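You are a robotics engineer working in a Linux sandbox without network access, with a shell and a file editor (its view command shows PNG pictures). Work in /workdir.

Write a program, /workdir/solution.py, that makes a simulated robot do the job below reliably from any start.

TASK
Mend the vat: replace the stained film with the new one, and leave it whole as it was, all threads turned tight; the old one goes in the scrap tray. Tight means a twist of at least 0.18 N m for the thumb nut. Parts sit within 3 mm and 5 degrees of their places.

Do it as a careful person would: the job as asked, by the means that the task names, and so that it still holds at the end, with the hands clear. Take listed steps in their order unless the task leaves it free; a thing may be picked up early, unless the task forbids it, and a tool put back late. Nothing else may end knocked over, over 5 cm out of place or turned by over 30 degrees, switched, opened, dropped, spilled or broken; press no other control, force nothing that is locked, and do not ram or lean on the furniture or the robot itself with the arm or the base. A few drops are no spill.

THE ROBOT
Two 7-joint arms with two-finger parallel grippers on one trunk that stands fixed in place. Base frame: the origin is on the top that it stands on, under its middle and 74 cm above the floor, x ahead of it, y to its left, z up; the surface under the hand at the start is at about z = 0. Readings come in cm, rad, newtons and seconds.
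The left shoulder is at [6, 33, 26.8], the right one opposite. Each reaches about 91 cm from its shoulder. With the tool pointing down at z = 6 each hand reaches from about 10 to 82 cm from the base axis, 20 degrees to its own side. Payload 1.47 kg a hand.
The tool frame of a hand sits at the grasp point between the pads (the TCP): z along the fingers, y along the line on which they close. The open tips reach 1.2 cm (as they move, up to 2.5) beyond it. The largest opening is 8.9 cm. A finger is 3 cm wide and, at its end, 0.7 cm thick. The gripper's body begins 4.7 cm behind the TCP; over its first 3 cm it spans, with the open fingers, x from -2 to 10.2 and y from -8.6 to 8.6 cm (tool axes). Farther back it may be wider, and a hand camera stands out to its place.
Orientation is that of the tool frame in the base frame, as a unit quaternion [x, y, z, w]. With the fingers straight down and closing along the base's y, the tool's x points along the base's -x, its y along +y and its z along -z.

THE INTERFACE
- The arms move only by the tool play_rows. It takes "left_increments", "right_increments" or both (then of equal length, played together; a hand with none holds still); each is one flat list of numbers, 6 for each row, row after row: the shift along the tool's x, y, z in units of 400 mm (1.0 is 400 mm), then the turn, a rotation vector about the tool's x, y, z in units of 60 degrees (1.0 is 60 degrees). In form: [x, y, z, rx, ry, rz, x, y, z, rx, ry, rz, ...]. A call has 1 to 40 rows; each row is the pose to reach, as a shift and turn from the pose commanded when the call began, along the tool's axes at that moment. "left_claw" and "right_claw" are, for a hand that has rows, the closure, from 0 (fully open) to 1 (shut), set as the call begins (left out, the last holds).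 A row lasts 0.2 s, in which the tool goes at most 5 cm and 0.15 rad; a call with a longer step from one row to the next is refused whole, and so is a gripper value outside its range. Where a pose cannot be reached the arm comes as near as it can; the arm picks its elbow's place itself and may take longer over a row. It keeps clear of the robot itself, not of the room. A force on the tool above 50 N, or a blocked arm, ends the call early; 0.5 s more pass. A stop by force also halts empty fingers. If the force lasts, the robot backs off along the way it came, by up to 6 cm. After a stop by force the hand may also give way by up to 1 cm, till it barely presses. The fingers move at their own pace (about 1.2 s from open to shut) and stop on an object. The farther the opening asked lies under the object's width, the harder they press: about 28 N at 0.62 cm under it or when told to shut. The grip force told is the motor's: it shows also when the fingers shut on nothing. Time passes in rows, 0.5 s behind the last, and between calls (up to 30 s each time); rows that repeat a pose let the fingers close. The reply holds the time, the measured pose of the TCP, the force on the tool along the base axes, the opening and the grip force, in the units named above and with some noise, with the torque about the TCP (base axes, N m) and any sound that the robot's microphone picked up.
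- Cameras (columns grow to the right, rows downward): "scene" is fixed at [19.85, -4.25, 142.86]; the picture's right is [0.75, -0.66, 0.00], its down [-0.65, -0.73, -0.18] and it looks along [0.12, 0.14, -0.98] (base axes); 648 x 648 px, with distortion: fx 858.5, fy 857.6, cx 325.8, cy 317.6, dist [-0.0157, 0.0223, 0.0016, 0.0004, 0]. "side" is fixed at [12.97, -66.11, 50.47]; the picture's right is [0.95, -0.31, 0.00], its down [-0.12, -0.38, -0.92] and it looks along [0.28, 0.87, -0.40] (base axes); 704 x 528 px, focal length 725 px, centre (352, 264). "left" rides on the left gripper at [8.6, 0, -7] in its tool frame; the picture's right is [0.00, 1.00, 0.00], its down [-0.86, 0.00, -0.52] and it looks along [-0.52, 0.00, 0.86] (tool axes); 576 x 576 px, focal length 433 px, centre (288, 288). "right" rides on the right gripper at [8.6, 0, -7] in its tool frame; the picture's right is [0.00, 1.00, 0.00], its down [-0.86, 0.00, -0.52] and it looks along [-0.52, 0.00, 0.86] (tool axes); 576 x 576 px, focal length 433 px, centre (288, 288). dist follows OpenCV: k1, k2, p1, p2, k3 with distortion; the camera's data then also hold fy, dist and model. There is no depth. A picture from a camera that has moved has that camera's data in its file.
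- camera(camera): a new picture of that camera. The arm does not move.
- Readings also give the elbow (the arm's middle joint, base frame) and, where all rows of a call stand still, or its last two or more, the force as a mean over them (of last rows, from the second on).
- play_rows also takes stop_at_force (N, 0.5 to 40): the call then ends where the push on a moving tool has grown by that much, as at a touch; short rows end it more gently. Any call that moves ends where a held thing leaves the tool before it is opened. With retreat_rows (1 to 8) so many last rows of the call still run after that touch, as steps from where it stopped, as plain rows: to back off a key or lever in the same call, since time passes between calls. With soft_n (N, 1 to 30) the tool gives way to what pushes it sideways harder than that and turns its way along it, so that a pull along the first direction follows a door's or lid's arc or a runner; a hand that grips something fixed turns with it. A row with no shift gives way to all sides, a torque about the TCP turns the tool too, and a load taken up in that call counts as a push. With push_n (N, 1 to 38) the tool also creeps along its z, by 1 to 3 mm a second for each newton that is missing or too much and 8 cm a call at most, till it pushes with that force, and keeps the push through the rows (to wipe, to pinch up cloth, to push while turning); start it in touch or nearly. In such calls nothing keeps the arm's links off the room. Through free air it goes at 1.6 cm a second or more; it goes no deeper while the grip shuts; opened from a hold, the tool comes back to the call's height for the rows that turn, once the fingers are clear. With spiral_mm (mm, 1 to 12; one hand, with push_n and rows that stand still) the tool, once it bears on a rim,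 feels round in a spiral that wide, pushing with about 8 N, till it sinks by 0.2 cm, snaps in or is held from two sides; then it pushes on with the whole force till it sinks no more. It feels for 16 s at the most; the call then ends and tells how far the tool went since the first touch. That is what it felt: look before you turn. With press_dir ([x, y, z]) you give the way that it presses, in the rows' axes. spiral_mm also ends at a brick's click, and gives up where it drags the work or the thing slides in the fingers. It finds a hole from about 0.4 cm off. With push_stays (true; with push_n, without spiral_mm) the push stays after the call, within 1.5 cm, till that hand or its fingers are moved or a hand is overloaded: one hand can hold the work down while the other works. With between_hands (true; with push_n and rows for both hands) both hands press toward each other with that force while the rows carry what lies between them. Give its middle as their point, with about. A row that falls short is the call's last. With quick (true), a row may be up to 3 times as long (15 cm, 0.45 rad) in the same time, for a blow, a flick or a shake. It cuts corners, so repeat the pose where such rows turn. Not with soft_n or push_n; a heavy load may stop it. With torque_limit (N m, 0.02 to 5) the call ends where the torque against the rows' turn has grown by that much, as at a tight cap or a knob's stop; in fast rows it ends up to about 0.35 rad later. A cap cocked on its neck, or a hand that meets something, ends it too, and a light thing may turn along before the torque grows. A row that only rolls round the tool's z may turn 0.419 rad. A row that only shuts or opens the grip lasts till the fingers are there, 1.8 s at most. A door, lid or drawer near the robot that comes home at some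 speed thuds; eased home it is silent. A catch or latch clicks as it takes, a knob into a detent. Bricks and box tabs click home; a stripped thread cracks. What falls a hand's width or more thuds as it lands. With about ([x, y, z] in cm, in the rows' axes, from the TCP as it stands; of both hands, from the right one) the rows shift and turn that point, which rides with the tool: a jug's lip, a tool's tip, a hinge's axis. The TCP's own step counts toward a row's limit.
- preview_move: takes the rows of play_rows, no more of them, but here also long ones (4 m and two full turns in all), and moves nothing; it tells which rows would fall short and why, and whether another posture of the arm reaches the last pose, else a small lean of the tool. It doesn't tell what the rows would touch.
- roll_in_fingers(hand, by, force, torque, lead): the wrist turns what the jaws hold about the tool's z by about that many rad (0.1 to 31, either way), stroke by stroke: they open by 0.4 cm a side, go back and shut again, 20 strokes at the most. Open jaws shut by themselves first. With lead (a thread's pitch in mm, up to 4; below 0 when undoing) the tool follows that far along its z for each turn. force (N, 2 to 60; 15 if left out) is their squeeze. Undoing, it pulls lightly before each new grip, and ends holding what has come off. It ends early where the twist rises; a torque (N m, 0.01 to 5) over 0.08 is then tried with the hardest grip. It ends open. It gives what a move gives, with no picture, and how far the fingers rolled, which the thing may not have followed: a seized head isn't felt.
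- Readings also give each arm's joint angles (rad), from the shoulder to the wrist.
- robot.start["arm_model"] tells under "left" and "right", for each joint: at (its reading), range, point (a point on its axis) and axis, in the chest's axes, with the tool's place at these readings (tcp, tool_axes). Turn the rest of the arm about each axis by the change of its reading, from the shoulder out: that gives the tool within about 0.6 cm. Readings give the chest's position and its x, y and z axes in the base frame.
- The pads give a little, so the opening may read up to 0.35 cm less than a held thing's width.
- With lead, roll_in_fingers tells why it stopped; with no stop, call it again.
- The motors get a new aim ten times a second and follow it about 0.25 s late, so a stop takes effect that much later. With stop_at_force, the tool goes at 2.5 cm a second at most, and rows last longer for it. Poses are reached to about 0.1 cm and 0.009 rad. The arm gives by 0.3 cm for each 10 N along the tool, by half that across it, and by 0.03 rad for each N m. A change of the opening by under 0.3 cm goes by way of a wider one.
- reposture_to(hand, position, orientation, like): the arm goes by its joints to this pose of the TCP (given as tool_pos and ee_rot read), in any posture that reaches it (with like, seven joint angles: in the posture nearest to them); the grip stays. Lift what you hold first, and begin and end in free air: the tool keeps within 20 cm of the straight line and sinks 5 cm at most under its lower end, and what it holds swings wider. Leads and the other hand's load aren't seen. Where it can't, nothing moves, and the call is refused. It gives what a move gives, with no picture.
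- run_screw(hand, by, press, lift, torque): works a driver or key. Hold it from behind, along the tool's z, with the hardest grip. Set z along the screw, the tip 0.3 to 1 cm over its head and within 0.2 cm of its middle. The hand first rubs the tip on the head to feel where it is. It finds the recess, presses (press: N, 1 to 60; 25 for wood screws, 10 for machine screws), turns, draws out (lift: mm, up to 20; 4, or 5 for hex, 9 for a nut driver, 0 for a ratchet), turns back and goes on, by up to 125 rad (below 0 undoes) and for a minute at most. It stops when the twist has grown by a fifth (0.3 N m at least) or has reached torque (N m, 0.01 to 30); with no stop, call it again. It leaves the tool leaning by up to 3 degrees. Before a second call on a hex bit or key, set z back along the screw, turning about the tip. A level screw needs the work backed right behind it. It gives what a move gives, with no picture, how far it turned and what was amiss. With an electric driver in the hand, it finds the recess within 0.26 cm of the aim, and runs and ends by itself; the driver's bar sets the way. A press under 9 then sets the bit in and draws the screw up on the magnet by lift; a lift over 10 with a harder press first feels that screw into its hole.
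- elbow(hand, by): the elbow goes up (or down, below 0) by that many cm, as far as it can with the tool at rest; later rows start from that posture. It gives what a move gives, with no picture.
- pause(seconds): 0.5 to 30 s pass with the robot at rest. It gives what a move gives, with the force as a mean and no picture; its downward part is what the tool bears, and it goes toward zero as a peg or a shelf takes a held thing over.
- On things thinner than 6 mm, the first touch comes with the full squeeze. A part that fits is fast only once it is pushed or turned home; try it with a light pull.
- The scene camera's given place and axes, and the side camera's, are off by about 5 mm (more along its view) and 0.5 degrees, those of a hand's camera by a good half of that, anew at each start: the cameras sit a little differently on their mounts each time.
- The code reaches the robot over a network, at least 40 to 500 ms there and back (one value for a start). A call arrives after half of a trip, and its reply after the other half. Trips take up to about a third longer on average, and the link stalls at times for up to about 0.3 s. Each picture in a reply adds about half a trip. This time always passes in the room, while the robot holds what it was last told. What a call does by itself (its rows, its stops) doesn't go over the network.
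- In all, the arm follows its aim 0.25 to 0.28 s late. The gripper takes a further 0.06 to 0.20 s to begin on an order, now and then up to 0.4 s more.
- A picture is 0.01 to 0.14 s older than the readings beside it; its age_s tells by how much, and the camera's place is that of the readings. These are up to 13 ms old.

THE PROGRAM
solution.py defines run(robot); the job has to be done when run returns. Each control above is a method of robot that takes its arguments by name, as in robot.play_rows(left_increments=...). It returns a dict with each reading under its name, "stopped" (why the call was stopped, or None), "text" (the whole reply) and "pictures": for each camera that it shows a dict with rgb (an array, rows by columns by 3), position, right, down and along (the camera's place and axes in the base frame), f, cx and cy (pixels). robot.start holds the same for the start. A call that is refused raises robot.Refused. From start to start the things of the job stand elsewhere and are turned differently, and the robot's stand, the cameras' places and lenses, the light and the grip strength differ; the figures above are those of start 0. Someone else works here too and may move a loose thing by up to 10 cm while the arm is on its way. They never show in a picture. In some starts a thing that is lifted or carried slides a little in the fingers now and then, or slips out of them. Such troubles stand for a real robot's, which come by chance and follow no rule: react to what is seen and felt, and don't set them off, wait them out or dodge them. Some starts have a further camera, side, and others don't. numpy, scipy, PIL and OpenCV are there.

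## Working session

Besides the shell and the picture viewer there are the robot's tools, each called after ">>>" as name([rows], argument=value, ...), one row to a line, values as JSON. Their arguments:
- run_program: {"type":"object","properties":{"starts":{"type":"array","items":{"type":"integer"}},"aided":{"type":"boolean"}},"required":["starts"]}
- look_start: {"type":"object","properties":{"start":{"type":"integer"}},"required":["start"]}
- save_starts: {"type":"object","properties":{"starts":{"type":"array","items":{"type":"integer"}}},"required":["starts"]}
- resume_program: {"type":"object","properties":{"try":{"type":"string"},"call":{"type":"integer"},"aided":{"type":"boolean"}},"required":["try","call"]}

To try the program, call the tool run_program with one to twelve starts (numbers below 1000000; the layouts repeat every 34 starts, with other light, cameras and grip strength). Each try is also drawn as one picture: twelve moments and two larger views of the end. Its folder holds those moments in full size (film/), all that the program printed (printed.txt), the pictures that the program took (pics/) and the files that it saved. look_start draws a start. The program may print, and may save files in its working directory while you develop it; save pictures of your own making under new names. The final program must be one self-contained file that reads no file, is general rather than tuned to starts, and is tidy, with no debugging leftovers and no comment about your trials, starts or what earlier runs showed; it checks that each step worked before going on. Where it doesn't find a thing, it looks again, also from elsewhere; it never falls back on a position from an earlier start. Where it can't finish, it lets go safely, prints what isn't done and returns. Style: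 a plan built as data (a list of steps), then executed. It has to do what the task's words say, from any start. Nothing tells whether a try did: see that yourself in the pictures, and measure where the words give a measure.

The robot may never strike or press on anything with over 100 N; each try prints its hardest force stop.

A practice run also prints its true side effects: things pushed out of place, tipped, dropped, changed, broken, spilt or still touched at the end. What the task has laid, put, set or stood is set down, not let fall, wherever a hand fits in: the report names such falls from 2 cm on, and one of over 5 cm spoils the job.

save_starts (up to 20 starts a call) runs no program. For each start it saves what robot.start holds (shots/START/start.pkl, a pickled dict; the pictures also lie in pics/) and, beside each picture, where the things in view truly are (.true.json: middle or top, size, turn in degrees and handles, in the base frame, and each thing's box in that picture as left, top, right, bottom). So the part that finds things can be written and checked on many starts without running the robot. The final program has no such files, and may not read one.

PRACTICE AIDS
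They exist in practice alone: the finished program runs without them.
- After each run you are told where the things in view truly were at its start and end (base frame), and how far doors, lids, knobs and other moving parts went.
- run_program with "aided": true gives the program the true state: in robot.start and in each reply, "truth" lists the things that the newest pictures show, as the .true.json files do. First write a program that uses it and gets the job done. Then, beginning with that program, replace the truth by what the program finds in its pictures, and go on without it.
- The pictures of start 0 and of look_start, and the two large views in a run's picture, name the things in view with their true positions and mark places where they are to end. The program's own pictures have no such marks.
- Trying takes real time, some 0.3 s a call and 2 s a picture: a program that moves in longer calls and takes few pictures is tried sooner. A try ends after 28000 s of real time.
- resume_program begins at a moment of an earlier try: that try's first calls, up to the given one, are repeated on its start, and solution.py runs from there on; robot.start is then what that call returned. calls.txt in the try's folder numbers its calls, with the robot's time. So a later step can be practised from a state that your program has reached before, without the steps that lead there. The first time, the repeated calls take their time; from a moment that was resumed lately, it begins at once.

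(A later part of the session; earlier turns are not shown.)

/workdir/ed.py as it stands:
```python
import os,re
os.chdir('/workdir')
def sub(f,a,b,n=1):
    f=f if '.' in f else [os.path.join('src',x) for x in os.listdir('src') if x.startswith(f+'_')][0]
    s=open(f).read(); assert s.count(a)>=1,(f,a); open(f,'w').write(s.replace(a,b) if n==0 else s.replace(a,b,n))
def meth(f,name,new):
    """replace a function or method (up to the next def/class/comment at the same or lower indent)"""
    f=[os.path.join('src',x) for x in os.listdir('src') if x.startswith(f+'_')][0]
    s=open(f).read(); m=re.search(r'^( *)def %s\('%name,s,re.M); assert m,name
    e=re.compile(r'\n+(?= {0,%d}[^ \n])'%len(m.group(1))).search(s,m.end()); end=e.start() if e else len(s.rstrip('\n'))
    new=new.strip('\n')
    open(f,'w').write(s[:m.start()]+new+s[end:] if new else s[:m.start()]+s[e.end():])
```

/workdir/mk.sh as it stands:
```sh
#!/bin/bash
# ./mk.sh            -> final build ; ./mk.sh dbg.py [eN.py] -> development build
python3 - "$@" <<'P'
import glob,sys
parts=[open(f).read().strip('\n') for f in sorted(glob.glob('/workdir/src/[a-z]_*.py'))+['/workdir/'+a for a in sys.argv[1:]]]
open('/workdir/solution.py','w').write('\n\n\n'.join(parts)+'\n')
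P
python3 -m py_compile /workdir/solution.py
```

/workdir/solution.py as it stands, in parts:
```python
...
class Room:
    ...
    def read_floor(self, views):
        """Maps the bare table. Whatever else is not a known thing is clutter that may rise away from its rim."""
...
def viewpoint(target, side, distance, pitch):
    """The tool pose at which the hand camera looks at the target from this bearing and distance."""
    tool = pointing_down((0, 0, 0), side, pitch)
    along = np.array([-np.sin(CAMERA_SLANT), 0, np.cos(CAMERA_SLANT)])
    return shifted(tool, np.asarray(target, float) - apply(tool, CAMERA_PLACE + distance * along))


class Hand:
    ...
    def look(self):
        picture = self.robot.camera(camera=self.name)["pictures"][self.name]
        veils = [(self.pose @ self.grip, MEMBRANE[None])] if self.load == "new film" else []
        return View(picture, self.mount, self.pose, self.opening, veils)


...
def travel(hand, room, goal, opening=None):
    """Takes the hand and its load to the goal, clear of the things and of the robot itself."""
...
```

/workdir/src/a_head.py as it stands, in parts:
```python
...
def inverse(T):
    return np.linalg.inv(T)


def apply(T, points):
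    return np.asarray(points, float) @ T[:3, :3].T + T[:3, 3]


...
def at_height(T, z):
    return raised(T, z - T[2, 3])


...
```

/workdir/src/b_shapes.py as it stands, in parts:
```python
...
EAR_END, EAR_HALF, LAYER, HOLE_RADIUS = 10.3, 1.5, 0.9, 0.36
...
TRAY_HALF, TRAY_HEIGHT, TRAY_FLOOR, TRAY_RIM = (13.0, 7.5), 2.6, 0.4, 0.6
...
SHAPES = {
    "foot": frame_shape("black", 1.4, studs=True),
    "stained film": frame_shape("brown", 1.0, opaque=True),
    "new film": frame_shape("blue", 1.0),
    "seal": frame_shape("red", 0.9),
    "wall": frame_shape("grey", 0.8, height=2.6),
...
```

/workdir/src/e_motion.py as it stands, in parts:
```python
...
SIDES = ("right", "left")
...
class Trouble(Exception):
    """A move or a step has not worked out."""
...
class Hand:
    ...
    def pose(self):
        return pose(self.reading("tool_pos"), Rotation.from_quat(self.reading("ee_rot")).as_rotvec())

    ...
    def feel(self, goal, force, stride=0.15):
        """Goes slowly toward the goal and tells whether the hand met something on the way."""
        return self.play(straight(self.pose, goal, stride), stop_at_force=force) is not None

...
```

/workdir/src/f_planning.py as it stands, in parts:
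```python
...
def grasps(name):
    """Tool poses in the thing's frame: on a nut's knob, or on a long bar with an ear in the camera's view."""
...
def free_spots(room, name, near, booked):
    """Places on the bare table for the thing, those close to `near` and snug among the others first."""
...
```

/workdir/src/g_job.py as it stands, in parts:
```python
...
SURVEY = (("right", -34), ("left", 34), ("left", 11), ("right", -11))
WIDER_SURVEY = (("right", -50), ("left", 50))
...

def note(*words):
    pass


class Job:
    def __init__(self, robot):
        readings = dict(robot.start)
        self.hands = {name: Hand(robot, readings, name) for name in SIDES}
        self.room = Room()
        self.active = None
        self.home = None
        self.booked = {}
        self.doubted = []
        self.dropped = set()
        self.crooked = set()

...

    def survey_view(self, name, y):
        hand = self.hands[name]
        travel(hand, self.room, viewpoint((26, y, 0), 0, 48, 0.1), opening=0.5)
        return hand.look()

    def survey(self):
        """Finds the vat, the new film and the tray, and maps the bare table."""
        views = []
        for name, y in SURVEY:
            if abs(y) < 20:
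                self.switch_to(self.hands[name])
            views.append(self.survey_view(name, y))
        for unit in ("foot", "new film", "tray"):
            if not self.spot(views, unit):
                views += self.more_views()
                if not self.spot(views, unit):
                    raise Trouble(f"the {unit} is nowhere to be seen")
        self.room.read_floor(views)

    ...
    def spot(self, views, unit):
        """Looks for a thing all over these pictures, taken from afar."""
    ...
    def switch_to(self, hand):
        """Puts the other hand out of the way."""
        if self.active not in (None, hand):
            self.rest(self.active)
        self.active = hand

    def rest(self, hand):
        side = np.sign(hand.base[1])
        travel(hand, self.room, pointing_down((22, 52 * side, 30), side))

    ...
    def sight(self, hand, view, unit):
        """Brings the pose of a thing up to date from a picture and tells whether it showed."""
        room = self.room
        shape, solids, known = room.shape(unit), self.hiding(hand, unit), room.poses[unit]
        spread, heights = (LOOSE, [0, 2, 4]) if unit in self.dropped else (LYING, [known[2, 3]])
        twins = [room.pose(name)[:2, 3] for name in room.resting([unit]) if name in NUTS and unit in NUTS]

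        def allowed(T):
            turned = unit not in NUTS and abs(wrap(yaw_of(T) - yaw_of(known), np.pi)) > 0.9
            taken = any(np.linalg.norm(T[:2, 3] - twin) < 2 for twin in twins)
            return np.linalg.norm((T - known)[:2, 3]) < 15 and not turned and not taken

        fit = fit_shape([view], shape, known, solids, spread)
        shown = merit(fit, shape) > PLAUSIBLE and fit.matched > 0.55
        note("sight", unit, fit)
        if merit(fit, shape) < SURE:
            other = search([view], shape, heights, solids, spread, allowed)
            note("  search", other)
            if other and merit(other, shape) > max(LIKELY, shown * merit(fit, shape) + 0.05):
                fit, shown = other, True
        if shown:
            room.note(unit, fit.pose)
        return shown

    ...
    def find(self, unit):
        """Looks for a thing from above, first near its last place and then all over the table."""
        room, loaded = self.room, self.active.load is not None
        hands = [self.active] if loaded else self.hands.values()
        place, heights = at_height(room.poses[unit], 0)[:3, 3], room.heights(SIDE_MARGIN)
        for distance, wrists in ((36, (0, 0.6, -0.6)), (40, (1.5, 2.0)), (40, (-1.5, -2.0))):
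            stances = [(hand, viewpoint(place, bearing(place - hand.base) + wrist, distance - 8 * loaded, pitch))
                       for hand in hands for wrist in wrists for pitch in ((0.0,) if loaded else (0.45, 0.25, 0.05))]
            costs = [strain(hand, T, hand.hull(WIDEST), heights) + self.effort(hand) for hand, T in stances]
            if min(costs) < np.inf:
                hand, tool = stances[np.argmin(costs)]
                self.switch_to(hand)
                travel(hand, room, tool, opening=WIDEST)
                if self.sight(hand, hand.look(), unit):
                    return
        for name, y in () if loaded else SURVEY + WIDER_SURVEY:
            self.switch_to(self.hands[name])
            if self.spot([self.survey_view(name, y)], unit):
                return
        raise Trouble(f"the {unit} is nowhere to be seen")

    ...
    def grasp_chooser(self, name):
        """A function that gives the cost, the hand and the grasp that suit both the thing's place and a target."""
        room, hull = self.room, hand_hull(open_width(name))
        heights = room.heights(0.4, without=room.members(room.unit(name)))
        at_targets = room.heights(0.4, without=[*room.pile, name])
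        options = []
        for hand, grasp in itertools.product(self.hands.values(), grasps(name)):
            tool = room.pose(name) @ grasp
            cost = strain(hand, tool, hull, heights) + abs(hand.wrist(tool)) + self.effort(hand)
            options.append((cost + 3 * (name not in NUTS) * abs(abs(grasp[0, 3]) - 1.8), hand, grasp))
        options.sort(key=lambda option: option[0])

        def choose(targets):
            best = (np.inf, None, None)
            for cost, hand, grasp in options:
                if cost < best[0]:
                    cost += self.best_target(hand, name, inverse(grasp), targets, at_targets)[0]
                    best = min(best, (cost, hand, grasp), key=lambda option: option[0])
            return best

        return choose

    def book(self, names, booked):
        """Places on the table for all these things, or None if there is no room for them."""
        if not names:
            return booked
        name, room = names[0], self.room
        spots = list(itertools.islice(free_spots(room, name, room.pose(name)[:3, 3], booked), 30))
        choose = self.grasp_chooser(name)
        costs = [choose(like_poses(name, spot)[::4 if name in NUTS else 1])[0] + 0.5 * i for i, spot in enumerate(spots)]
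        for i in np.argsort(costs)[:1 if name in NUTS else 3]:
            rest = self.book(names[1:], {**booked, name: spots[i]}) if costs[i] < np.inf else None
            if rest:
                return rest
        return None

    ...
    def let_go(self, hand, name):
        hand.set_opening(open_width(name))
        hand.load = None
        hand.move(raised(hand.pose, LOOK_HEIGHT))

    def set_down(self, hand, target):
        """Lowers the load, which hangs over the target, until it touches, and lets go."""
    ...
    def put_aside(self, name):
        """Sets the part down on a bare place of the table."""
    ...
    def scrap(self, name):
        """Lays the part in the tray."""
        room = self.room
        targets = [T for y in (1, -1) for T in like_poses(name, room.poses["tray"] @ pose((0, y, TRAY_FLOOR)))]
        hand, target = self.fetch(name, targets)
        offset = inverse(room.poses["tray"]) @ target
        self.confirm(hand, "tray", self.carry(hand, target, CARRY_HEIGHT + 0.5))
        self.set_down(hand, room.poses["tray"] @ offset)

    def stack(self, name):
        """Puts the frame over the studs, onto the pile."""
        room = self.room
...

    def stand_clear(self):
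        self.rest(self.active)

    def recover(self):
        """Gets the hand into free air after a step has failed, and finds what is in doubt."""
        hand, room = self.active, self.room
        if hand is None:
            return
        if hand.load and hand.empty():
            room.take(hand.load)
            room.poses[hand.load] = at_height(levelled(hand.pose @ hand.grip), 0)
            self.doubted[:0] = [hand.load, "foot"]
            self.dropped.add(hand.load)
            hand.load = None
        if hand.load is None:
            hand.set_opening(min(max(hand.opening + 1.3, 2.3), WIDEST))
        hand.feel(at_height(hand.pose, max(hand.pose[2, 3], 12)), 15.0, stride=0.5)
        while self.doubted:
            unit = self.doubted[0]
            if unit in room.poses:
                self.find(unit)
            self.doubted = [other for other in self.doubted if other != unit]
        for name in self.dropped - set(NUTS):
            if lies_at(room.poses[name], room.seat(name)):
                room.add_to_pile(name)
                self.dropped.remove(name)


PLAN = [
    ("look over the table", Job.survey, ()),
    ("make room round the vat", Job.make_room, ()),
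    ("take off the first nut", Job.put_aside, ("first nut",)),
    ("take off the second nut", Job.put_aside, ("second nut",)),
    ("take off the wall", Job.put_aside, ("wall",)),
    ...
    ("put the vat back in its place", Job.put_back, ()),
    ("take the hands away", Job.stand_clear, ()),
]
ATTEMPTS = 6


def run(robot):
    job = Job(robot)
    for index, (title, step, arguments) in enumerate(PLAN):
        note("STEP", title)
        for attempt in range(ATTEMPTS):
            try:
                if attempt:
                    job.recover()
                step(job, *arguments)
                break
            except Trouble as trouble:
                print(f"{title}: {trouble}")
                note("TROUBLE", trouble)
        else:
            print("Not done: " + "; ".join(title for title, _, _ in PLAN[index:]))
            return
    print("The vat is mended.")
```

```bash
cd /workdir; cat > p3.py <<'E'
from ed import *
sub('g','''        options = []
        for hand, grasp in itertools.product(self.hands.values(), grasps(name)):
            tool = room.pose(name) @ grasp
''','''        options = [(0, self.active, inverse(self.active.grip))] if self.active.load == name else []
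        for hand, grasp in () if options else itertools.product(self.hands.values(), grasps(name)):
            tool = room.pose(name) @ grasp
''')
sub('g','''        spots = list(itertools.islice(free_spots(room, name, room.pose(name)[:3, 3], booked), 30))
''','''        near = (self.active.pose if self.active.load == name else room.pose(name))[:3, 3]
        spots = list(itertools.islice(free_spots(room, name, near, booked), 30))
''')
sub('g','''        room = self.room
        targets = [T for y in (1, -1)''','''        room = self.room
        if name in room.poses and lies_in_tray(room.poses[name], room.poses["tray"]):
            return
        targets = [T for y in (1, -1)''')
sub('g','''        self.set_down(hand, room.poses["tray"] @ offset)
''','''        self.set_down(hand, room.poses["tray"] @ offset)
        if not lies_in_tray(room.poses[name], room.poses["tray"]):
            raise Trouble(f"the {name} does not lie in the tray")
''')
sub('g','''def note(*words):''','''def lies_in_tray(T, tray):
    """Whether a film at this pose lies flat on the tray's floor."""
    points = apply(inverse(tray) @ T, SHAPES["stained film"].hull)
    return np.all(np.abs(points) < (*TRAY_HALF, TRAY_FLOOR + LAYER + 0.6))


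def note(*words):''')
meth('g','stand_clear','''    def stand_clear(self):
        self.rest(self.active)

    # ---- when a step fails

    def give_up(self):
        """Sets down whatever is held and takes the hand away, as far as that can be done."""
        for action in (self.recover, self.unload, self.lower_load, self.recover, self.stand_clear):
            try:
                action()
            except Trouble as trouble:
                print(f"letting go: {trouble}")

    def unload(self):
        """Sets the load on the table, from where it can be taken with a new grip."""
        if self.active.load:
            self.put_aside(self.active.load)

    def lower_load(self):
        """Lowers the load where it is until it bears, and lets go."""
        hand = self.active
        if hand.load:
            hand.feel(at_height(hand.pose, 2), 3.0, stride=0.3)
            self.let_go(hand, hand.load)
''')
sub('g','''        hand, room = self.active, self.room
        if hand is None:
            return
''','''        hand, room = self.active, self.room
''')
sub('g','''        self.active = None
''','''        self.active = self.hands[SIDES[0]]
''')
sub('g','''        for name, y in SURVEY:
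            if abs(y) < 20:
                self.switch_to(self.hands[name])
            views.append(self.survey_view(name, y))
''','''        for name, y in SURVEY:
            if abs(y) < 20:
                self.switch_to(self.hands[name])
            self.active = self.hands[name]
            views.append(self.survey_view(name, y))
''')
E
grep -n "active" src/*.py | grep -v "self.active.load\|self.active," ; sed -n '/def survey(self)/,/def more_views/p' src/g_job.py
```

```text
src/g_job.py:33:        self.active = None
src/g_job.py:80:        if self.active not in (None, hand):
src/g_job.py:81:            self.rest(self.active)
src/g_job.py:82:        self.active = hand
src/g_job.py:171:        hands = [self.active] if loaded else self.hands.values()
src/g_job.py:209:        return 15 * (hand is not self.active) + 25 * (hand.mount is None)
src/g_job.py:323:        hand = self.active
src/g_job.py:599:        self.rest(self.active)
    def survey(self):
        """Finds the vat, the new film and the tray, and maps the bare table."""
        views = []
        for name, y in SURVEY:
            if abs(y) < 20:
                self.switch_to(self.hands[name])
            views.append(self.survey_view(name, y))
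        for unit in ("foot", "new film", "tray"):
            if not self.spot(views, unit):
                views += self.more_views()
                if not self.spot(views, unit):
                    raise Trouble(f"the {unit} is nowhere to be seen")
        self.room.read_floor(views)

    def more_views(self):
```

```bash
cd /workdir; python3 - <<'E'
s=open('p3.py').read()
s=s[:s.index("sub('g','''        for name, y in SURVEY:")]
exec(s)
from ed import *
meth('g','survey_view','''    def survey_view(self, name, y):
        hand = self.hands[name]
        self.switch_to(hand)
        travel(hand, self.room, viewpoint((26, y, 0), 0, 48, 0.1), opening=0.5)
        return hand.look()
''')
meth('g','survey','''    def survey(self):
        """Finds the vat, the new film and the tray, and maps the bare table."""
        views = [self.survey_view(*stance) for stance in SURVEY]
        for unit in ("foot", "new film", "tray"):
            if not self.spot(views, unit):
                views += [self.survey_view(*stance) for stance in WIDER_SURVEY]
                if not self.spot(views, unit):
                    raise Trouble(f"the {unit} is nowhere to be seen")
        self.room.read_floor(views)
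''')
meth('g','more_views','')
sub('g','if self.active not in (None, hand):','if hand is not self.active:')
sub('g','''        for name, y in () if loaded else SURVEY + WIDER_SURVEY:
            self.switch_to(self.hands[name])
            if self.spot([self.survey_view(name, y)], unit):
''','''        for stance in () if loaded else SURVEY + WIDER_SURVEY:
            if self.spot([self.survey_view(*stance)], unit):
''')
sub('g','''    ("take the hands away"''','''    ("look at the stained film again", Job.find, ("stained film",)),
    ("see that the stained film is in the tray", Job.scrap, ("stained film",)),
    ("look over the mended vat", Job.find, ("foot",)),
    ("take the hands away"''')
s=open('src/g_job.py').read()
s=s[:s.index('def run(robot):')]+'''def carry_out(job, title, step, arguments):
    """Tries a step of the plan several times, and tells whether it worked."""
    for attempt in range(ATTEMPTS):
        try:
            if attempt:
                job.recover()
            if attempt in NEW_GRIP_AT:
                job.unload()
            step(job, *arguments)
            return True
        except Trouble as trouble:
            print(f"{title}: {trouble}")
            note("TROUBLE", trouble)
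    return False


def run(robot):
    job = Job(robot)
    for index, (title, step, arguments) in enumerate(PLAN):
        note("STEP", title)
        if not carry_out(job, title, step, arguments):
            job.give_up()
            print("Not done: " + "; ".join(title for title, _, _ in PLAN[index:]))
            return
    print("The vat is mended.")
'''
s=s.replace('ATTEMPTS = 6','ATTEMPTS, NEW_GRIP_AT = 8, (2, 5)')
open('src/g_job.py','w').write(s)
E
./mk.sh dbg.py; python3 -m pyflakes solution.py; cat fake.py | head -70
```

```text
"""dry run of the planning with a kinematic fake robot and an oracle in place of vision"""
from dev import *
import summ,time
class Fake:
    class Refused(Exception): pass
    def __init__(s,start):
        s.start=start; s.t=0; s.r={k:v for k,v in start.items() if k!='pictures'}
        s.T={n:toolpose(start[n+'_tool_pos'],start[n+'_ee_rot']) for n in('left','right')}
    def play_rows(s,**a):
        n='left' if 'left_increments' in a else 'right'
        rows=np.array(a[n+'_increments']).reshape(-1,6)*ROW_UNITS; assert len(rows)<=40
        prev=np.eye(4); base=np.array([6,33 if n=='left' else -33,0]); sense=1 if n=='left' else -1
        J=list(s.r[n+'_joint angles'])
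        for r in rows:
            P=pose(r[:3],r[3:]); d=inverse(prev)@P; tv=turn_of(d)
            assert np.linalg.norm(d[:3,3])<=5 and (np.linalg.norm(tv)<=0.15 or (np.linalg.norm(tv[:2])<1e-6 and abs(tv[2])<0.419)),d
            prev=P; T=s.T[n]@P; w=side_of(T)-bearing(T[:3,3]-base); J[6]=J[6]+wrap(sense*w-J[6]); assert abs(J[6])<3.05
            s.t+=0.2
        s.T[n]=T; s.t+=0.7
        s.r[n+'_joint angles']=J; s.r[n+'_tool_pos']=list(T[:3,3]); s.r[n+'_ee_rot']=list(Rotation.from_matrix(T[:3,:3]).as_quat()); s.r['stopped']=None
        if n+'_claw' in a:
            op=8.9*(1-a[n+'_claw']); s.r[n+'_opening']=2.6 if 1.5<op<1.8 else 0.9 if op<0.1 else op
        if a.get('stop_at_force')==2.0 or 'torque_limit' in a: s.r['stopped']='touch'
        return s.r
    def preview_move(s,**a): return {'text':'ok'}
    def roll_in_fingers(s,**a): s.r['stopped']='twist'; return s.r
def dry(d,sn,verbose=False):
    start=pickle.load(open(f'shots/{sn%34}/start.pkl','rb')); rob=Fake(start)
    vs=[vw(d,n) for n in range(1,5 if glob.glob(d+'/04_*') else 4)]; tr=sum([v.truth for v in vs],[])
    job=Job(rob); log=[]
    for u in ('foot','new film','tray'): job.room.note(u,tpose(tr,u))
    job.room.read_floor(vs)
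    Hand.look=lambda s:None; Job.sight=lambda *a:True; Job.check_load=lambda *a:None
    Job.calibrate=lambda s,h:setattr(h,'mount',1); Job.aim_at_seat=lambda s,h,v,t:t
    for name,y in SURVEY:
        if abs(y)<20: job.switch_to(job.hands[name])
        job.survey_view(name,y)
    out=''
    for title,step,args in PLAN[1:]:
        t0=rob.t; c0=time.time()
        try: step(job,*args)
        except Trouble as e: out+=' !!%s: %s'%(title,e); break
        out+=' %s%d/%.0f'%(job.active.name[0],rob.t-t0,time.time()-c0)
        if step is Job.make_room and job.home is not None: out+=' slide'+str((step_between(job.home,job.room.poses['foot'])*[1,1,1,1,1,57.3])[[0,1,5]].round())
        if 'seal' in job.room.poses and 'new film' in job.room.poses: h=job.room.heights(0)
    print(sn,'%.0f'%rob.t,out)
    return h if 'h' in dir() else job.room.heights(0)
if __name__=='__main__':
    ims=[]
    for d in sys.argv[1:]:
        h=dry(d,int(d.split('start')[1]))
        im=np.dstack([np.clip(h*12,0,255),np.clip(h*40,0,255)*(h<8),(h>0)*120]).astype(np.uint8)[::-1,::-1]
        ims.append(cv2.resize(im,None,fx=1.5,fy=1.5,interpolation=cv2.INTER_NEAREST))
    mont(ims,3,'v/a.jpg')
python3.13: No module named pyflakes
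```

>>> run_program(starts=[0,1,2,3,4,6,7,8,9,10,11,12], aided=true)

```text
start 0: the program ran to its end; ended at 322 s after 170 calls; force stops 0; side effects: none; picture: runs/020_start0/film.png
truly, at the start (base frame, cm): vat foot middle [15.3, 13.7, 2.5], turned -59.0 degrees; new film middle [36.1, -1.7, 0.5], turned 18.0 degrees; seal frame middle [15.3, 13.7, 2.2], turned -59.0 degrees; vat wall middle [15.3, 13.7, 4.0], turned -59.0 degrees; thumb nut middle [10.7, 21.4, 5.3], turned -59.0 degrees; thumb nut middle [19.9, 5.9, 5.3], turned -59.0 degrees; stained film middle [15.3, 13.7, 1.4], turned -59.0 degrees; scrap tray top [34.6, 44.5, 0.4], turned 0.0 degrees; vat leaflet middle [62.1, 2.9, 13.3], turned -91.0 degrees; scrap tray middle [34.6, 44.5, 1.3], turned 0.0 degrees; radar scanner middle [39.4, -24.5, 0.8], turned -93.0 degrees; life raft middle [33.1, -25.5, 1.1], turned -92.0 degrees
truly, at the end (base frame, cm): vat foot middle [29.3, 23.3, 2.5], turned -90.0 degrees; new film middle [36.1, -1.7, 0.5], turned 18.0 degrees; seal frame middle [29.3, 23.3, 2.3], turned -90.0 degrees; vat wall middle [29.3, 23.3, 4.0], turned -90.0 degrees; thumb nut middle [31.5, 9.3, 1.2], turned -174.0 degrees; thumb nut middle [29.3, 14.3, 5.3], turned -90.0 degrees; stained film middle [29.3, 23.3, 1.4], turned -90.0 degrees; scrap tray top [34.6, 44.5, 0.4], turned 0.0 degrees; tug hull middle [30.1, -64.0, 3.7], turned -90.0 degrees; crane post middle [25.6, -39.5, 2.2], turned -101.0 degrees; scrap tray middle [34.6, 44.5, 1.3], turned 0.0 degrees; anchor windlass middle [33.1, -39.5, 1.2], turned -89.0 degrees; mast middle [39.6, -41.5, 2.6], turned -88.0 degrees; bollard middle [25.6, -32.5, 1.0], turned -102.0 degrees;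 smoke stack middle [33.1, -32.5, 2.0], turned -81.0 degrees; crane jib middle [39.7, -32.7, 1.2], turned -92.0 degrees
take off the first nut: the left hand did not arrive: stopped in row 11 (left hand): the held thing left the tool; the commanded pose is now the measured one
take off the first nut: the first nut has moved
take off the first nut: the first nut is not where it was
take off the first nut: the first nut does not lie in the fingers as it should
take off the first nut: the first nut does not lie in the fingers as it should
take off the first nut: the first nut does not lie in the fingers as it should
take off the first nut: the first nut does not lie in the fingers as it should
take off the first nut: the first nut does not lie in the fingers as it should
letting go: the first nut does not lie in the fingers as it should
Not done: take off the first nut; take off the second nut; take off the wall; take off the seal; look at the scrap tray; lay the stained film in the scrap tray; put on the new film; put on the seal; put on the wall; screw the first nut tight; screw the second nut tight; put the vat back in its place; look at the stained film again; see that the stained film is in the tray; look over the mended vat; take the hands away

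start 1: the program ran to its end; ended at 918 s after 570 calls; force stops 0; side effects: none; picture: runs/020_start1/film.png
truly, at the start (base frame, cm): vat foot middle [22.6, -10.2, 2.5], turned -124.0 degrees; new film middle [29.3, -40.0, 0.5], turned -4.0 degrees; seal frame middle [22.6, -10.2, 2.2], turned -124.0 degrees; vat wall middle [22.6, -10.2, 4.0], turned -124.0 degrees; thumb nut middle [27.7, -2.8, 5.3], turned -124.0 degrees; thumb nut middle [17.6, -17.6, 5.3], turned -124.0 degrees; stained film middle [22.6, -10.2, 1.4], turned -124.0 degrees; scrap tray top [34.6, 14.5, 0.4], turned 0.0 degrees; vat leaflet middle [53.1, -24.5, 13.3], turned -95.0 degrees; scrap tray middle [34.6, 14.5, 1.3], turned 0.0 degrees
truly, at the end (base frame, cm): vat foot middle [14.8, -2.6, 2.5], turned -154.0 degrees; new film middle [14.8, -2.6, 1.4], turned 26.0 degrees; seal frame middle [14.8, -2.6, 2.3], turned -154.0 degrees; vat wall middle [14.8, -2.6, 4.0], turned -154.0 degrees; thumb nut middle [22.9, 1.4, 5.3], turned -114.0 degrees; thumb nut middle [32.9, -18.0, 1.8], turned -117.0 degrees; stained film middle [34.6, 15.6, 0.9], turned -179.0 degrees; scrap tray top [34.6, 14.5, 0.4], turned 0.0 degrees; towing post middle [25.6, -55.5, 1.4], turned -86.0 degrees; life raft middle [33.1, -55.5, 1.1], turned -92.0 degrees; bollard middle [25.6, -62.5, 1.0], turned -102.0 degrees; smoke stack middle [33.1, -62.5, 2.0], turned -81.0 degrees; crane post middle [25.6, -69.5, 2.2], turned -101.0 degrees; radar scanner middle [39.4, -54.5, 0.8], turned -93.0 degrees; anchor windlass middle [33.1, -69.5, 1.2], turned -89.0 degrees; crane jib middle [39.7, -62.7, 1.2], turned -92.0 degrees
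screw the first nut tight: the first nut does not get tight
screw the first nut tight: the foot has moved
screw the first nut tight: the first nut does not get tight
screw the first nut tight: the first nut does not get tight
screw the first nut tight: the foot is not where it was
screw the first nut tight: the foot is not where it was
screw the first nut tight: the first nut does not get tight
screw the first nut tight: the foot is not where it was
Not done: screw the first nut tight; screw the second nut tight; put the vat back in its place; look at the stained film again; see that the stained film is in the tray; look over the mended vat; take the hands away

start 2: the program ran to its end; ended at 763 s after 453 calls; force stops 0; side effects: none; picture: runs/020_start2/film.png
truly, at the start (base frame, cm): vat foot middle [15.9, -15.1, 2.5], turned -41.0 degrees; new film middle [34.4, -38.8, 0.5], turned 14.0 degrees; seal frame middle [15.9, -15.1, 2.2], turned -41.0 degrees; vat wall middle [15.9, -15.1, 4.0], turned -41.0 degrees; thumb nut middle [9.1, -9.1, 5.3], turned -41.0 degrees; thumb nut middle [22.7, -21.0, 5.3], turned -41.0 degrees; stained film middle [15.9, -15.1, 1.4], turned -41.0 degrees; scrap tray top [34.6, 14.5, 0.4], turned 0.0 degrees; radar scanner middle [39.4, -54.5, 0.8], turned -93.0 degrees; life raft middle [33.1, -55.5, 1.1], turned -92.0 degrees; vat leaflet middle [62.1, -5.9, 13.3], turned -94.0 degrees; deckhouse middle [47.1, -63.0, 1.7], turned -91.0 degrees; smoke stack middle [33.1, -62.5, 2.0], turned -81.0 degrees; crane jib middle [39.7, -62.7, 1.2], turned -92.0 degrees; towing post middle [25.6, -55.5, 1.4], turned -86.0 degrees; scrap tray middle [34.6, 14.5, 1.3], turned 0.0 degrees
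truly, at the end (base frame, cm): vat foot middle [15.9, -14.2, 2.5], turned -41.0 degrees; new film middle [15.9, -14.3, 1.3], turned -41.0 degrees; seal frame middle [15.9, -14.2, 2.2], turned -41.0 degrees; vat wall middle [15.9, -14.3, 4.0], turned -41.0 degrees; thumb nut middle [9.1, -8.3, 5.3], turned -65.0 degrees; thumb nut middle [22.7, -20.1, 5.3], turned 122.0 degrees; stained film middle [34.1, 15.6, 0.9], turned 180.0 degrees; scrap tray top [34.6, 14.5, 0.4], turned 0.0 degrees; vent cap middle [28.3, 52.0, 1.3], turned -90.0 degrees; towing post middle [25.6, -55.5, 1.4], turned -86.0 degrees; charcoal cartridge middle [36.8, 58.0, 2.9], turned -90.0 degrees; life raft middle [33.1, -55.5, 1.1], turned -92.0 degrees; radar scanner middle [39.4, -54.5, 0.8], turned -93.0 degrees; filter chassis middle [26.8, 73.0, 1.1], turned -90.0 degrees; crane jib middle [39.7, -62.7, 1.2], turned -92.0 degrees; deckhouse middle [47.1, -63.0, 1.7], turned -91.0 degrees
The vat is mended.

start 3: the program ran to its end; ended at 948 s after 498 calls; force stops 0; side effects: none; picture: runs/020_start3/film.png
truly, at the start (base frame, cm): vat foot middle [20.8, -14.5, 2.5], turned -110.0 degrees; new film middle [33.7, -43.0, 0.5], turned 11.0 degrees; seal frame middle [20.8, -14.5, 2.2], turned -110.0 degrees; vat wall middle [20.8, -14.5, 4.0], turned -110.0 degrees; thumb nut middle [23.8, -6.0, 5.3], turned -110.0 degrees; thumb nut middle [17.7, -22.9, 5.3], turned -110.0 degrees; stained film middle [20.8, -14.5, 1.4], turned -110.0 degrees; scrap tray top [34.6, 9.5, 0.4], turned 0.0 degrees; scrap tray middle [34.6, 9.5, 1.3], turned 0.0 degrees; vat leaflet middle [56.8, -21.7, 13.3], turned -92.0 degrees; radar scanner middle [39.4,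 -59.5, 0.8], turned -93.0 degrees; life raft middle [33.1, -60.5, 1.1], turned -92.0 degrees; towing post middle [25.6, -60.5, 1.4], turned -86.0 degrees; deckhouse middle [47.1, -68.0, 1.7], turned -91.0 degrees
truly, at the end (base frame, cm): vat foot middle [26.9, -14.8, 2.5], turned -129.0 degrees; new film middle [26.9, -14.9, 1.4], turned 51.0 degrees; seal frame middle [26.8, -14.8, 2.3], turned -129.0 degrees; vat wall middle [26.9, -14.8, 4.0], turned -129.0 degrees; thumb nut middle [32.5, -7.8, 5.3], turned 122.0 degrees; thumb nut middle [31.1, -31.9, 1.8], turned -71.0 degrees; stained film middle [34.2, 8.8, 0.9], turned 180.0 degrees; scrap tray top [34.6, 9.5, 0.4], turned 0.0 degrees; towing post middle [25.6, -60.5, 1.4], turned -86.0 degrees; charcoal cartridge middle [36.8, 53.0, 2.9], turned -90.0 degrees; life raft middle [33.1, -60.5, 1.1], turned -92.0 degrees; smoke stack middle [33.1, -67.5, 2.0], turned -81.0 degrees; radar scanner middle [39.4, -59.5, 0.8], turned -93.0 degrees; crane jib middle [39.7, -67.7, 1.2], turned -92.0 degrees; deckhouse middle [47.1, -68.0, 1.7], turned -91.0 degrees; filter fan middle [19.8, 83.0, 1.0], turned -78.0 degrees
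put on the seal: the seal sticks on the studs
screw the first nut tight: the foot is not where it was
screw the first nut tight: the foot is not where it was
screw the first nut tight: the first nut does not get tight
screw the first nut tight: the foot is not where it was
screw the second nut tight: no hand can turn the second nut
screw the second nut tight: no hand can turn the second nut
screw the second nut tight: no hand can turn the second nut
screw the second nut tight: no hand can turn the second nut
screw the second nut tight: no hand can turn the second nut
screw the second nut tight: no hand can turn the second nut
screw the second nut tight: no hand can turn the second nut
screw the second nut tight: no hand can turn the second nut
Not done: screw the second nut tight; put the vat back in its place; look at the stained film again; see that the stained film is in the tray; look over the mended vat; take the hands away

start 4: the program ran to its end; ended at 767 s after 476 calls; force stops 0; side effects: none; picture: runs/020_start4/film.png
truly, at the start (base frame, cm): vat foot middle [21.2, -10.2, 2.5], turned -113.0 degrees; new film middle [29.8, -30.2, 0.5], turned 10.0 degrees; seal frame middle [21.2, -10.2, 2.2], turned -113.0 degrees; vat wall middle [21.2, -10.2, 4.0], turned -113.0 degrees; thumb nut middle [24.7, -1.9, 5.3], turned -113.0 degrees; thumb nut middle [17.6, -18.5, 5.3], turned -113.0 degrees; stained film middle [21.2, -10.2, 1.4], turned -113.0 degrees; scrap tray top [24.6, 14.5, 0.4], turned 0.0 degrees; vat leaflet middle [53.3, -17.2, 13.3], turned -88.0 degrees; scrap tray middle [24.6, 14.5, 1.3], turned 0.0 degrees; radar scanner middle [29.4, -54.5, 0.8], turned -93.0 degrees
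truly, at the end (base frame, cm): vat foot middle [15.1, -7.5, 2.5], turned -106.0 degrees; new film middle [15.1, -7.6, 1.4], turned 74.0 degrees; seal frame middle [15.1, -7.6, 2.3], turned -106.0 degrees; vat wall middle [15.1, -7.6, 4.0], turned -107.0 degrees; thumb nut middle [17.7, 1.1, 5.3], turned -87.0 degrees; thumb nut middle [31.0, -39.9, 1.8], turned 158.0 degrees; stained film middle [24.1, 15.4, 0.9], turned -179.0 degrees; scrap tray top [24.6, 14.5, 0.4], turned 0.0 degrees; life raft middle [23.1, -55.5, 1.1], turned -92.0 degrees; towing post middle [15.6, -55.5, 1.4], turned -86.0 degrees; smoke stack middle [23.1, -62.5, 2.0], turned -81.0 degrees; radar scanner middle [29.4, -54.5, 0.8], turned -93.0 degrees; bollard middle [15.6, -62.5, 1.0], turned -102.0 degrees; crane jib middle [29.7, -62.7, 1.2], turned -92.0 degrees; crane post middle [15.6, -69.5, 2.2], turned -101.0 degrees; anchor windlass middle [23.1, -69.5, 1.2], turned -89.0 degrees
screw the first nut tight: the first nut does not get tight
screw the first nut tight: the foot has moved
screw the first nut tight: the first nut does not get tight
screw the first nut tight: the first nut does not get tight
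screw the second nut tight: no hand can turn the second nut
screw the second nut tight: no hand can turn the second nut
screw the second nut tight: no hand can turn the second nut
screw the second nut tight: no hand can turn the second nut
screw the second nut tight: no hand can turn the second nut
screw the second nut tight: no hand can turn the second nut
screw the second nut tight: no hand can turn the second nut
screw the second nut tight: no hand can turn the second nut
Not done: screw the second nut tight; put the vat back in its place; look at the stained film again; see that the stained film is in the tray; look over the mended vat; take the hands away

start 6: the program ran to its end; ended at 955 s after 539 calls; force stops 0; side effects: none; picture: runs/020_start6/film.png
truly, at the start (base frame, cm): vat foot middle [16.1, -6.0, 2.5], turned -73.0 degrees; new film middle [38.6, -31.4, 0.5], turned 11.0 degrees; seal frame middle [16.1, -6.0, 2.2], turned -73.0 degrees; vat wall middle [16.1, -6.0, 4.0], turned -73.0 degrees; thumb nut middle [13.5, 2.6, 5.3], turned -73.0 degrees; thumb nut middle [18.8, -14.6, 5.3], turned -73.0 degrees; stained film middle [16.1, -6.0, 1.4], turned -73.0 degrees; scrap tray top [34.6, 19.5, 0.4], turned 0.0 degrees; vat leaflet middle [62.1, -10.6, 13.3], turned -90.0 degrees; scrap tray middle [34.6, 19.5, 1.3], turned 0.0 degrees; radar scanner middle [39.4, -49.5, 0.8], turned -93.0 degrees; life raft middle [33.1, -50.5, 1.1], turned -92.0 degrees
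truly, at the end (base frame, cm): vat foot middle [15.9, -5.9, 2.5], turned -72.0 degrees; new film middle [15.9, -6.0, 1.3], turned -72.0 degrees; seal frame middle [15.9, -5.9, 2.2], turned -72.0 degrees; vat wall middle [15.9, -5.9, 4.0], turned -72.0 degrees; thumb nut middle [13.1, 2.7, 5.3], turned -76.0 degrees; thumb nut middle [18.7, -14.5, 5.3], turned 78.0 degrees; stained film middle [34.4, 18.3, 0.9], turned 0.0 degrees; scrap tray top [34.6, 19.5, 0.4], turned 0.0 degrees; towing post middle [25.6, -50.5, 1.4], turned -86.0 degrees; battery pack middle [18.8, 57.0, 1.1], turned -101.0 degrees; vent cap middle [28.3, 57.0, 1.3], turned -90.0 degrees; bollard middle [25.6, -57.5, 1.0], turned -102.0 degrees; smoke stack middle [33.1, -57.5, 2.0], turned -81.0 degrees; crane post middle [25.6, -64.5, 2.2], turned -101.0 degrees; life raft middle [33.1, -50.5, 1.1], turned -92.0 degrees; charcoal cartridge middle [36.8, 63.0, 2.9], turned -90.0 degrees
lay the stained film in the scrap tray: the left hand did not arrive: stopped in row 12 (left hand): the held thing left the tool; the commanded pose is now the measured one
screw the first nut tight: the first nut does not get tight
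screw the first nut tight: the foot has moved
The vat is mended.

start 7: the program ran to its end; ended at 699 s after 437 calls; force stops 0; side effects: none; picture: runs/020_start7/film.png
truly, at the start (base frame, cm): vat foot middle [21.2, -7.4, 2.5], turned -83.0 degrees; new film middle [24.0, -36.9, 0.5], turned 9.0 degrees; seal frame middle [21.2, -7.4, 2.2], turned -83.0 degrees; vat wall middle [21.2, -7.4, 4.0], turned -83.0 degrees; thumb nut middle [20.0, 1.5, 5.3], turned -83.0 degrees; thumb nut middle [22.3, -16.3, 5.3], turned -83.0 degrees; stained film middle [21.2, -7.4, 1.4], turned -83.0 degrees; scrap tray top [34.6, 14.5, 0.4], turned 0.0 degrees; vat leaflet middle [58.3, -19.2, 13.3], turned -80.0 degrees; scrap tray middle [34.6, 14.5, 1.3], turned 0.0 degrees
truly, at the end (base frame, cm): vat foot middle [20.8, -7.6, 2.5], turned -84.0 degrees; new film middle [20.8, -7.5, 1.4], turned 96.0 degrees; seal frame middle [20.8, -7.6, 2.3], turned -84.0 degrees; vat wall middle [20.8, -7.6, 4.0], turned -84.0 degrees; thumb nut middle [19.9, 1.4, 5.3], turned 27.0 degrees; thumb nut middle [28.4, -21.2, 1.2], turned -13.0 degrees; stained film middle [34.2, 15.5, 0.9], turned -180.0 degrees; scrap tray top [34.6, 14.5, 0.4], turned 0.0 degrees; towing post middle [25.6, -55.5, 1.4], turned -86.0 degrees; life raft middle [33.1, -55.5, 1.1], turned -92.0 degrees; bollard middle [25.6, -62.5, 1.0], turned -102.0 degrees; smoke stack middle [33.1, -62.5, 2.0], turned -81.0 degrees; radar scanner middle [39.4, -54.5, 0.8], turned -93.0 degrees; mast middle [39.6, -71.5, 2.6], turned -88.0 degrees; deckhouse middle [47.1, -63.0, 1.7], turned -91.0 degrees
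put on the new film: the fingers did not close on the new film
put on the new film: the new film has moved
screw the second nut tight: the second nut is not where it was
screw the second nut tight: the second nut is not where it was
screw the second nut tight: the second nut is not where it was
screw the second nut tight: the second nut is not where it was
screw the second nut tight: the second nut is not where it was
screw the second nut tight: the second nut is not where it was
screw the second nut tight: the second nut is not where it was
screw the second nut tight: the second nut is not where it was
Not done: screw the second nut tight; put the vat back in its place; look at the stained film again; see that the stained film is in the tray; look over the mended vat; take the hands away

start 8: the program ran to its end; ended at 881 s after 477 calls; force stops 0; side effects: none; picture: runs/020_start8/film.png
truly, at the start (base frame, cm): vat foot middle [26.0, -16.6, 2.5], turned -125.0 degrees; new film middle [22.4, -42.1, 0.5], turned 10.0 degrees; seal frame middle [26.0, -16.6, 2.2], turned -125.0 degrees; vat wall middle [26.0, -16.6, 4.0], turned -125.0 degrees; thumb nut middle [31.1, -9.2, 5.3], turned -125.0 degrees; thumb nut middle [20.9, -24.0, 5.3], turned -125.0 degrees; stained film middle [26.0, -16.6, 1.4], turned -125.0 degrees; scrap tray top [24.6, 14.5, 0.4], turned 0.0 degrees; vat leaflet middle [50.4, -12.6, 13.3], turned -93.0 degrees; radar scanner middle [29.4, -54.5, 0.8], turned -93.0 degrees; deckhouse middle [37.1, -63.0, 1.7], turned -91.0 degrees; life raft middle [23.1, -55.5, 1.1], turned -92.0 degrees; scrap tray middle [24.6, 14.5, 1.3], turned 0.0 degrees; crane jib middle [29.7, -62.7, 1.2], turned -92.0 degrees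; tug leaflet middle [53.0, -72.0, 13.3], turned -90.0 degrees; smoke stack middle [23.1, -62.5, 2.0], turned -81.0 degrees
truly, at the end (base frame, cm): vat foot middle [26.3, -16.5, 2.5], turned -125.0 degrees; new film middle [26.2, -16.5, 1.3], turned 55.0 degrees; seal frame middle [26.2, -16.5, 2.2], turned -125.0 degrees; vat wall middle [26.2, -16.5, 4.0], turned -125.0 degrees; thumb nut middle [31.4, -9.1, 5.3], turned -65.0 degrees; thumb nut middle [21.1, -23.9, 5.3], turned 35.0 degrees; stained film middle [24.4, 13.4, 0.9], turned 0.0 degrees; scrap tray top [24.6, 14.5, 0.4], turned 0.0 degrees; charcoal cartridge middle [26.8, 58.0, 2.9], turned -90.0 degrees; vent cap middle [18.3, 52.0, 1.3], turned -90.0 degrees; life raft middle [23.1, -55.5, 1.1], turned -92.0 degrees; towing post middle [15.6, -55.5, 1.4], turned -86.0 degrees; smoke stack middle [23.1, -62.5, 2.0], turned -81.0 degrees; radar scanner middle [29.4, -54.5, 0.8], turned -93.0 degrees; bollard middle [15.6, -62.5, 1.0], turned -102.0 degrees; crane jib middle [29.7, -62.7, 1.2], turned -92.0 degrees
screw the first nut tight: the first nut is not where it was
The vat is mended.

start 9: the program ran to its end; ended at 791 s after 532 calls; force stops 0; side effects: none; picture: runs/020_start9/film.png
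truly, at the start (base frame, cm): vat foot middle [18.9, -10.9, 2.5], turned -78.0 degrees; new film middle [31.8, -22.1, 0.5], turned 29.0 degrees; seal frame middle [18.9, -10.9, 2.2], turned -78.0 degrees; vat wall middle [18.9, -10.9, 4.0], turned -78.0 degrees; thumb nut middle [17.0, -2.1, 5.3], turned -78.0 degrees; thumb nut middle [20.8, -19.7, 5.3], turned -78.0 degrees; stained film middle [18.9, -10.9, 1.4], turned -78.0 degrees; scrap tray top [34.6, 24.5, 0.4], turned 0.0 degrees; vat leaflet middle [59.7, -8.7, 13.3], turned -88.0 degrees; scrap tray middle [34.6, 24.5, 1.3], turned 0.0 degrees
truly, at the end (base frame, cm): vat foot middle [11.9, -0.4, 2.5], turned -128.0 degrees; new film middle [11.9, -0.5, 1.4], turned -128.0 degrees; seal frame middle [11.9, -0.5, 2.3], turned -128.0 degrees; vat wall middle [11.9, -0.5, 4.0], turned -128.0 degrees; thumb nut middle [17.5, 6.7, 5.3], turned 169.0 degrees; thumb nut middle [13.9, 11.9, 1.8], turned -34.0 degrees; stained film middle [34.3, 23.5, 0.9], turned 0.0 degrees; scrap tray top [34.6, 24.5, 0.4], turned 0.0 degrees; crane post middle [25.6, -59.5, 2.2], turned -101.0 degrees; bollard middle [25.6, -52.5, 1.0], turned -102.0 degrees; towing post middle [25.6, -45.5, 1.4], turned -86.0 degrees; smoke stack middle [33.1, -52.5, 2.0], turned -81.0 degrees; battery pack middle [18.8, 62.0, 1.1], turned -101.0 degrees; vent cap middle [28.3, 62.0, 1.3], turned -90.0 degrees; life raft middle [33.1, -45.5, 1.1], turned -92.0 degrees; crane jib middle [39.7, -52.7, 1.2], turned -92.0 degrees
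screw the first nut tight: the foot has moved
screw the first nut tight: the first nut does not get tight
screw the first nut tight: the foot is not where it was
screw the first nut tight: the first nut does not get tight
screw the first nut tight: the foot is not where it was
screw the first nut tight: the foot has moved
screw the first nut tight: the first nut does not get tight
screw the first nut tight: the foot is not where it was
Not done: screw the first nut tight; screw the second nut tight; put the vat back in its place; look at the stained film again; see that the stained film is in the tray; look over the mended vat; take the hands away

start 10: the program ran to its end; ended at 988 s after 539 calls; force stops 0; side effects: none; picture: runs/020_start10/film.png
truly, at the start (base frame, cm): vat foot middle [22.0, -17.7, 2.5], turned -115.0 degrees; new film middle [34.0, -39.6, 0.5], turned 12.0 degrees; seal frame middle [22.0, -17.7, 2.2], turned -115.0 degrees; vat wall middle [22.0, -17.7, 4.0], turned -115.0 degrees; thumb nut middle [25.7, -9.6, 5.3], turned -115.0 degrees; thumb nut middle [18.2, -25.9, 5.3], turned -115.0 degrees; stained film middle [22.0, -17.7, 1.4], turned -115.0 degrees; scrap tray top [34.6, 14.5, 0.4], turned 0.0 degrees; vat leaflet middle [59.1, -21.5, 13.3], turned -91.0 degrees; scrap tray middle [34.6, 14.5, 1.3], turned 0.0 degrees; radar scanner middle [39.4, -54.5, 0.8], turned -93.0 degrees; life raft middle [33.1, -55.5, 1.1], turned -92.0 degrees; towing post middle [25.6, -55.5, 1.4], turned -86.0 degrees; smoke stack middle [33.1, -62.5, 2.0], turned -81.0 degrees
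truly, at the end (base frame, cm): vat foot middle [22.0, -17.7, 2.5], turned -114.0 degrees; new film middle [22.0, -17.8, 1.3], turned 66.0 degrees; seal frame middle [21.9, -17.8, 2.2], turned -114.0 degrees; vat wall middle [22.0, -17.8, 4.0], turned -115.0 degrees; thumb nut middle [25.7, -9.5, 5.3], turned 176.0 degrees; thumb nut middle [18.3, -25.9, 5.3], turned -100.0 degrees; stained film middle [34.7, 15.5, 0.9], turned -180.0 degrees; scrap tray top [34.6, 14.5, 0.4], turned 0.0 degrees; vent cap middle [28.3, 52.0, 1.3], turned -90.0 degrees; battery pack middle [18.8, 52.0, 1.1], turned -101.0 degrees; towing post middle [25.6, -55.5, 1.4], turned -86.0 degrees; life raft middle [33.1, -55.5, 1.1], turned -92.0 degrees; bollard middle [25.6, -62.5, 1.0], turned -102.0 degrees; charcoal cartridge middle [36.8, 58.0, 2.9], turned -90.0 degrees; smoke stack middle [33.1, -62.5, 2.0], turned -81.0 degrees; crane post middle [25.6, -69.5, 2.2], turned -101.0 degrees
put on the new film: the new film has left the fingers
screw the first nut tight: the first nut does not get tight
screw the first nut tight: the foot has moved
screw the first nut tight: the first nut does not get tight
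The vat is mended.

start 11: the program ran to its end; ended at 747 s after 469 calls; force stops 0; side effects: none; picture: runs/020_start11/film.png
truly, at the start (base frame, cm): vat foot middle [21.3, -6.9, 2.5], turned -143.0 degrees; new film middle [24.9, -34.5, 0.5], turned -1.0 degrees; seal frame middle [21.3, -6.9, 2.2], turned -143.0 degrees; vat wall middle [21.3, -6.9, 4.0], turned -143.0 degrees; thumb nut middle [28.4, -1.5, 5.3], turned -143.0 degrees; thumb nut middle [14.1, -12.4, 5.3], turned -143.0 degrees; stained film middle [21.3, -6.9, 1.4], turned -143.0 degrees; scrap tray top [34.6, 14.5, 0.4], turned 0.0 degrees; vat leaflet middle [57.5, -22.6, 13.3], turned -72.0 degrees; scrap tray middle [34.6, 14.5, 1.3], turned 0.0 degrees; radar scanner middle [39.4, -54.5, 0.8], turned -93.0 degrees; life raft middle [33.1, -55.5, 1.1], turned -92.0 degrees; towing post middle [25.6, -55.5, 1.4], turned -86.0 degrees; vent cap middle [28.3, 52.0, 1.3], turned -90.0 degrees
truly, at the end (base frame, cm): vat foot middle [18.9, -5.4, 2.5], turned -156.0 degrees; new film middle [18.8, -5.4, 1.3], turned 24.0 degrees; seal frame middle [18.9, -5.4, 2.2], turned -156.0 degrees; vat wall middle [18.8, -5.4, 4.0], turned -156.0 degrees; thumb nut middle [27.2, -1.8, 5.3], turned -102.0 degrees; thumb nut middle [10.7, -9.0, 5.3], turned 170.0 degrees; stained film middle [34.7, 15.6, 0.9], turned 180.0 degrees; scrap tray top [34.6, 14.5, 0.4], turned 0.0 degrees; battery pack middle [18.8, 52.0, 1.1], turned -101.0 degrees; vent cap middle [28.3, 52.0, 1.3], turned -90.0 degrees; towing post middle [25.6, -55.5, 1.4], turned -86.0 degrees; life raft middle [33.1, -55.5, 1.1], turned -92.0 degrees; bollard middle [25.6, -62.5, 1.0], turned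 -102.0 degrees; charcoal cartridge middle [36.8, 58.0, 2.9], turned -90.0 degrees; smoke stack middle [33.1, -62.5, 2.0], turned -81.0 degrees; crane post middle [25.6, -69.5, 2.2], turned -101.0 degrees
screw the first nut tight: the foot is not where it was
screw the first nut tight: the first nut does not get tight
The vat is mended.

start 12: the program ran to its end; ended at 902 s after 491 calls; force stops 0; side effects: none; picture: runs/020_start12/film.png
truly, at the start (base frame, cm): vat foot middle [23.7, -9.4, 2.5], turned -50.0 degrees; new film middle [39.5, -41.1, 0.5], turned -4.0 degrees; seal frame middle [23.7, -9.4, 2.2], turned -50.0 degrees; vat wall middle [23.7, -9.4, 4.0], turned -50.0 degrees; thumb nut middle [17.9, -2.5, 5.3], turned -50.0 degrees; thumb nut middle [29.4, -16.3, 5.3], turned -50.0 degrees; stained film middle [23.7, -9.4, 1.4], turned -50.0 degrees; scrap tray top [34.6, 14.5, 0.4], turned 0.0 degrees; vat leaflet middle [62.5, -6.6, 13.3], turned -91.0 degrees; scrap tray middle [34.6, 14.5, 1.3], turned 0.0 degrees; radar scanner middle [39.4, -54.5, 0.8], turned -93.0 degrees; life raft middle [33.1, -55.5, 1.1], turned -92.0 degrees
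truly, at the end (base frame, cm): vat foot middle [21.8, -11.2, 2.5], turned -66.0 degrees; new film middle [21.8, -11.3, 1.3], turned 114.0 degrees; seal frame middle [21.8, -11.3, 2.2], turned -66.0 degrees; vat wall middle [21.8, -11.3, 4.0], turned -66.0 degrees; thumb nut middle [18.2, -3.0, 5.3], turned 43.0 degrees; thumb nut middle [25.4, -19.5, 5.3], turned -104.0 degrees; stained film middle [34.3, 15.7, 0.9], turned 180.0 degrees; scrap tray top [34.6, 14.5, 0.4], turned 0.0 degrees; towing post middle [25.6, -55.5, 1.4], turned -86.0 degrees; bollard middle [25.6, -62.5, 1.0], turned -102.0 degrees; life raft middle [33.1, -55.5, 1.1], turned -92.0 degrees; smoke stack middle [33.1, -62.5, 2.0], turned -81.0 degrees; crane post middle [25.6, -69.5, 2.2], turned -101.0 degrees; radar scanner middle [39.4, -54.5, 0.8], turned -93.0 degrees; anchor windlass middle [33.1, -69.5, 1.2], turned -89.0 degrees; crane jib middle [39.7, -62.7, 1.2], turned -92.0 degrees
put on the new film: the new film sticks on the studs
screw the first nut tight: the foot has moved
The vat is mended.
```

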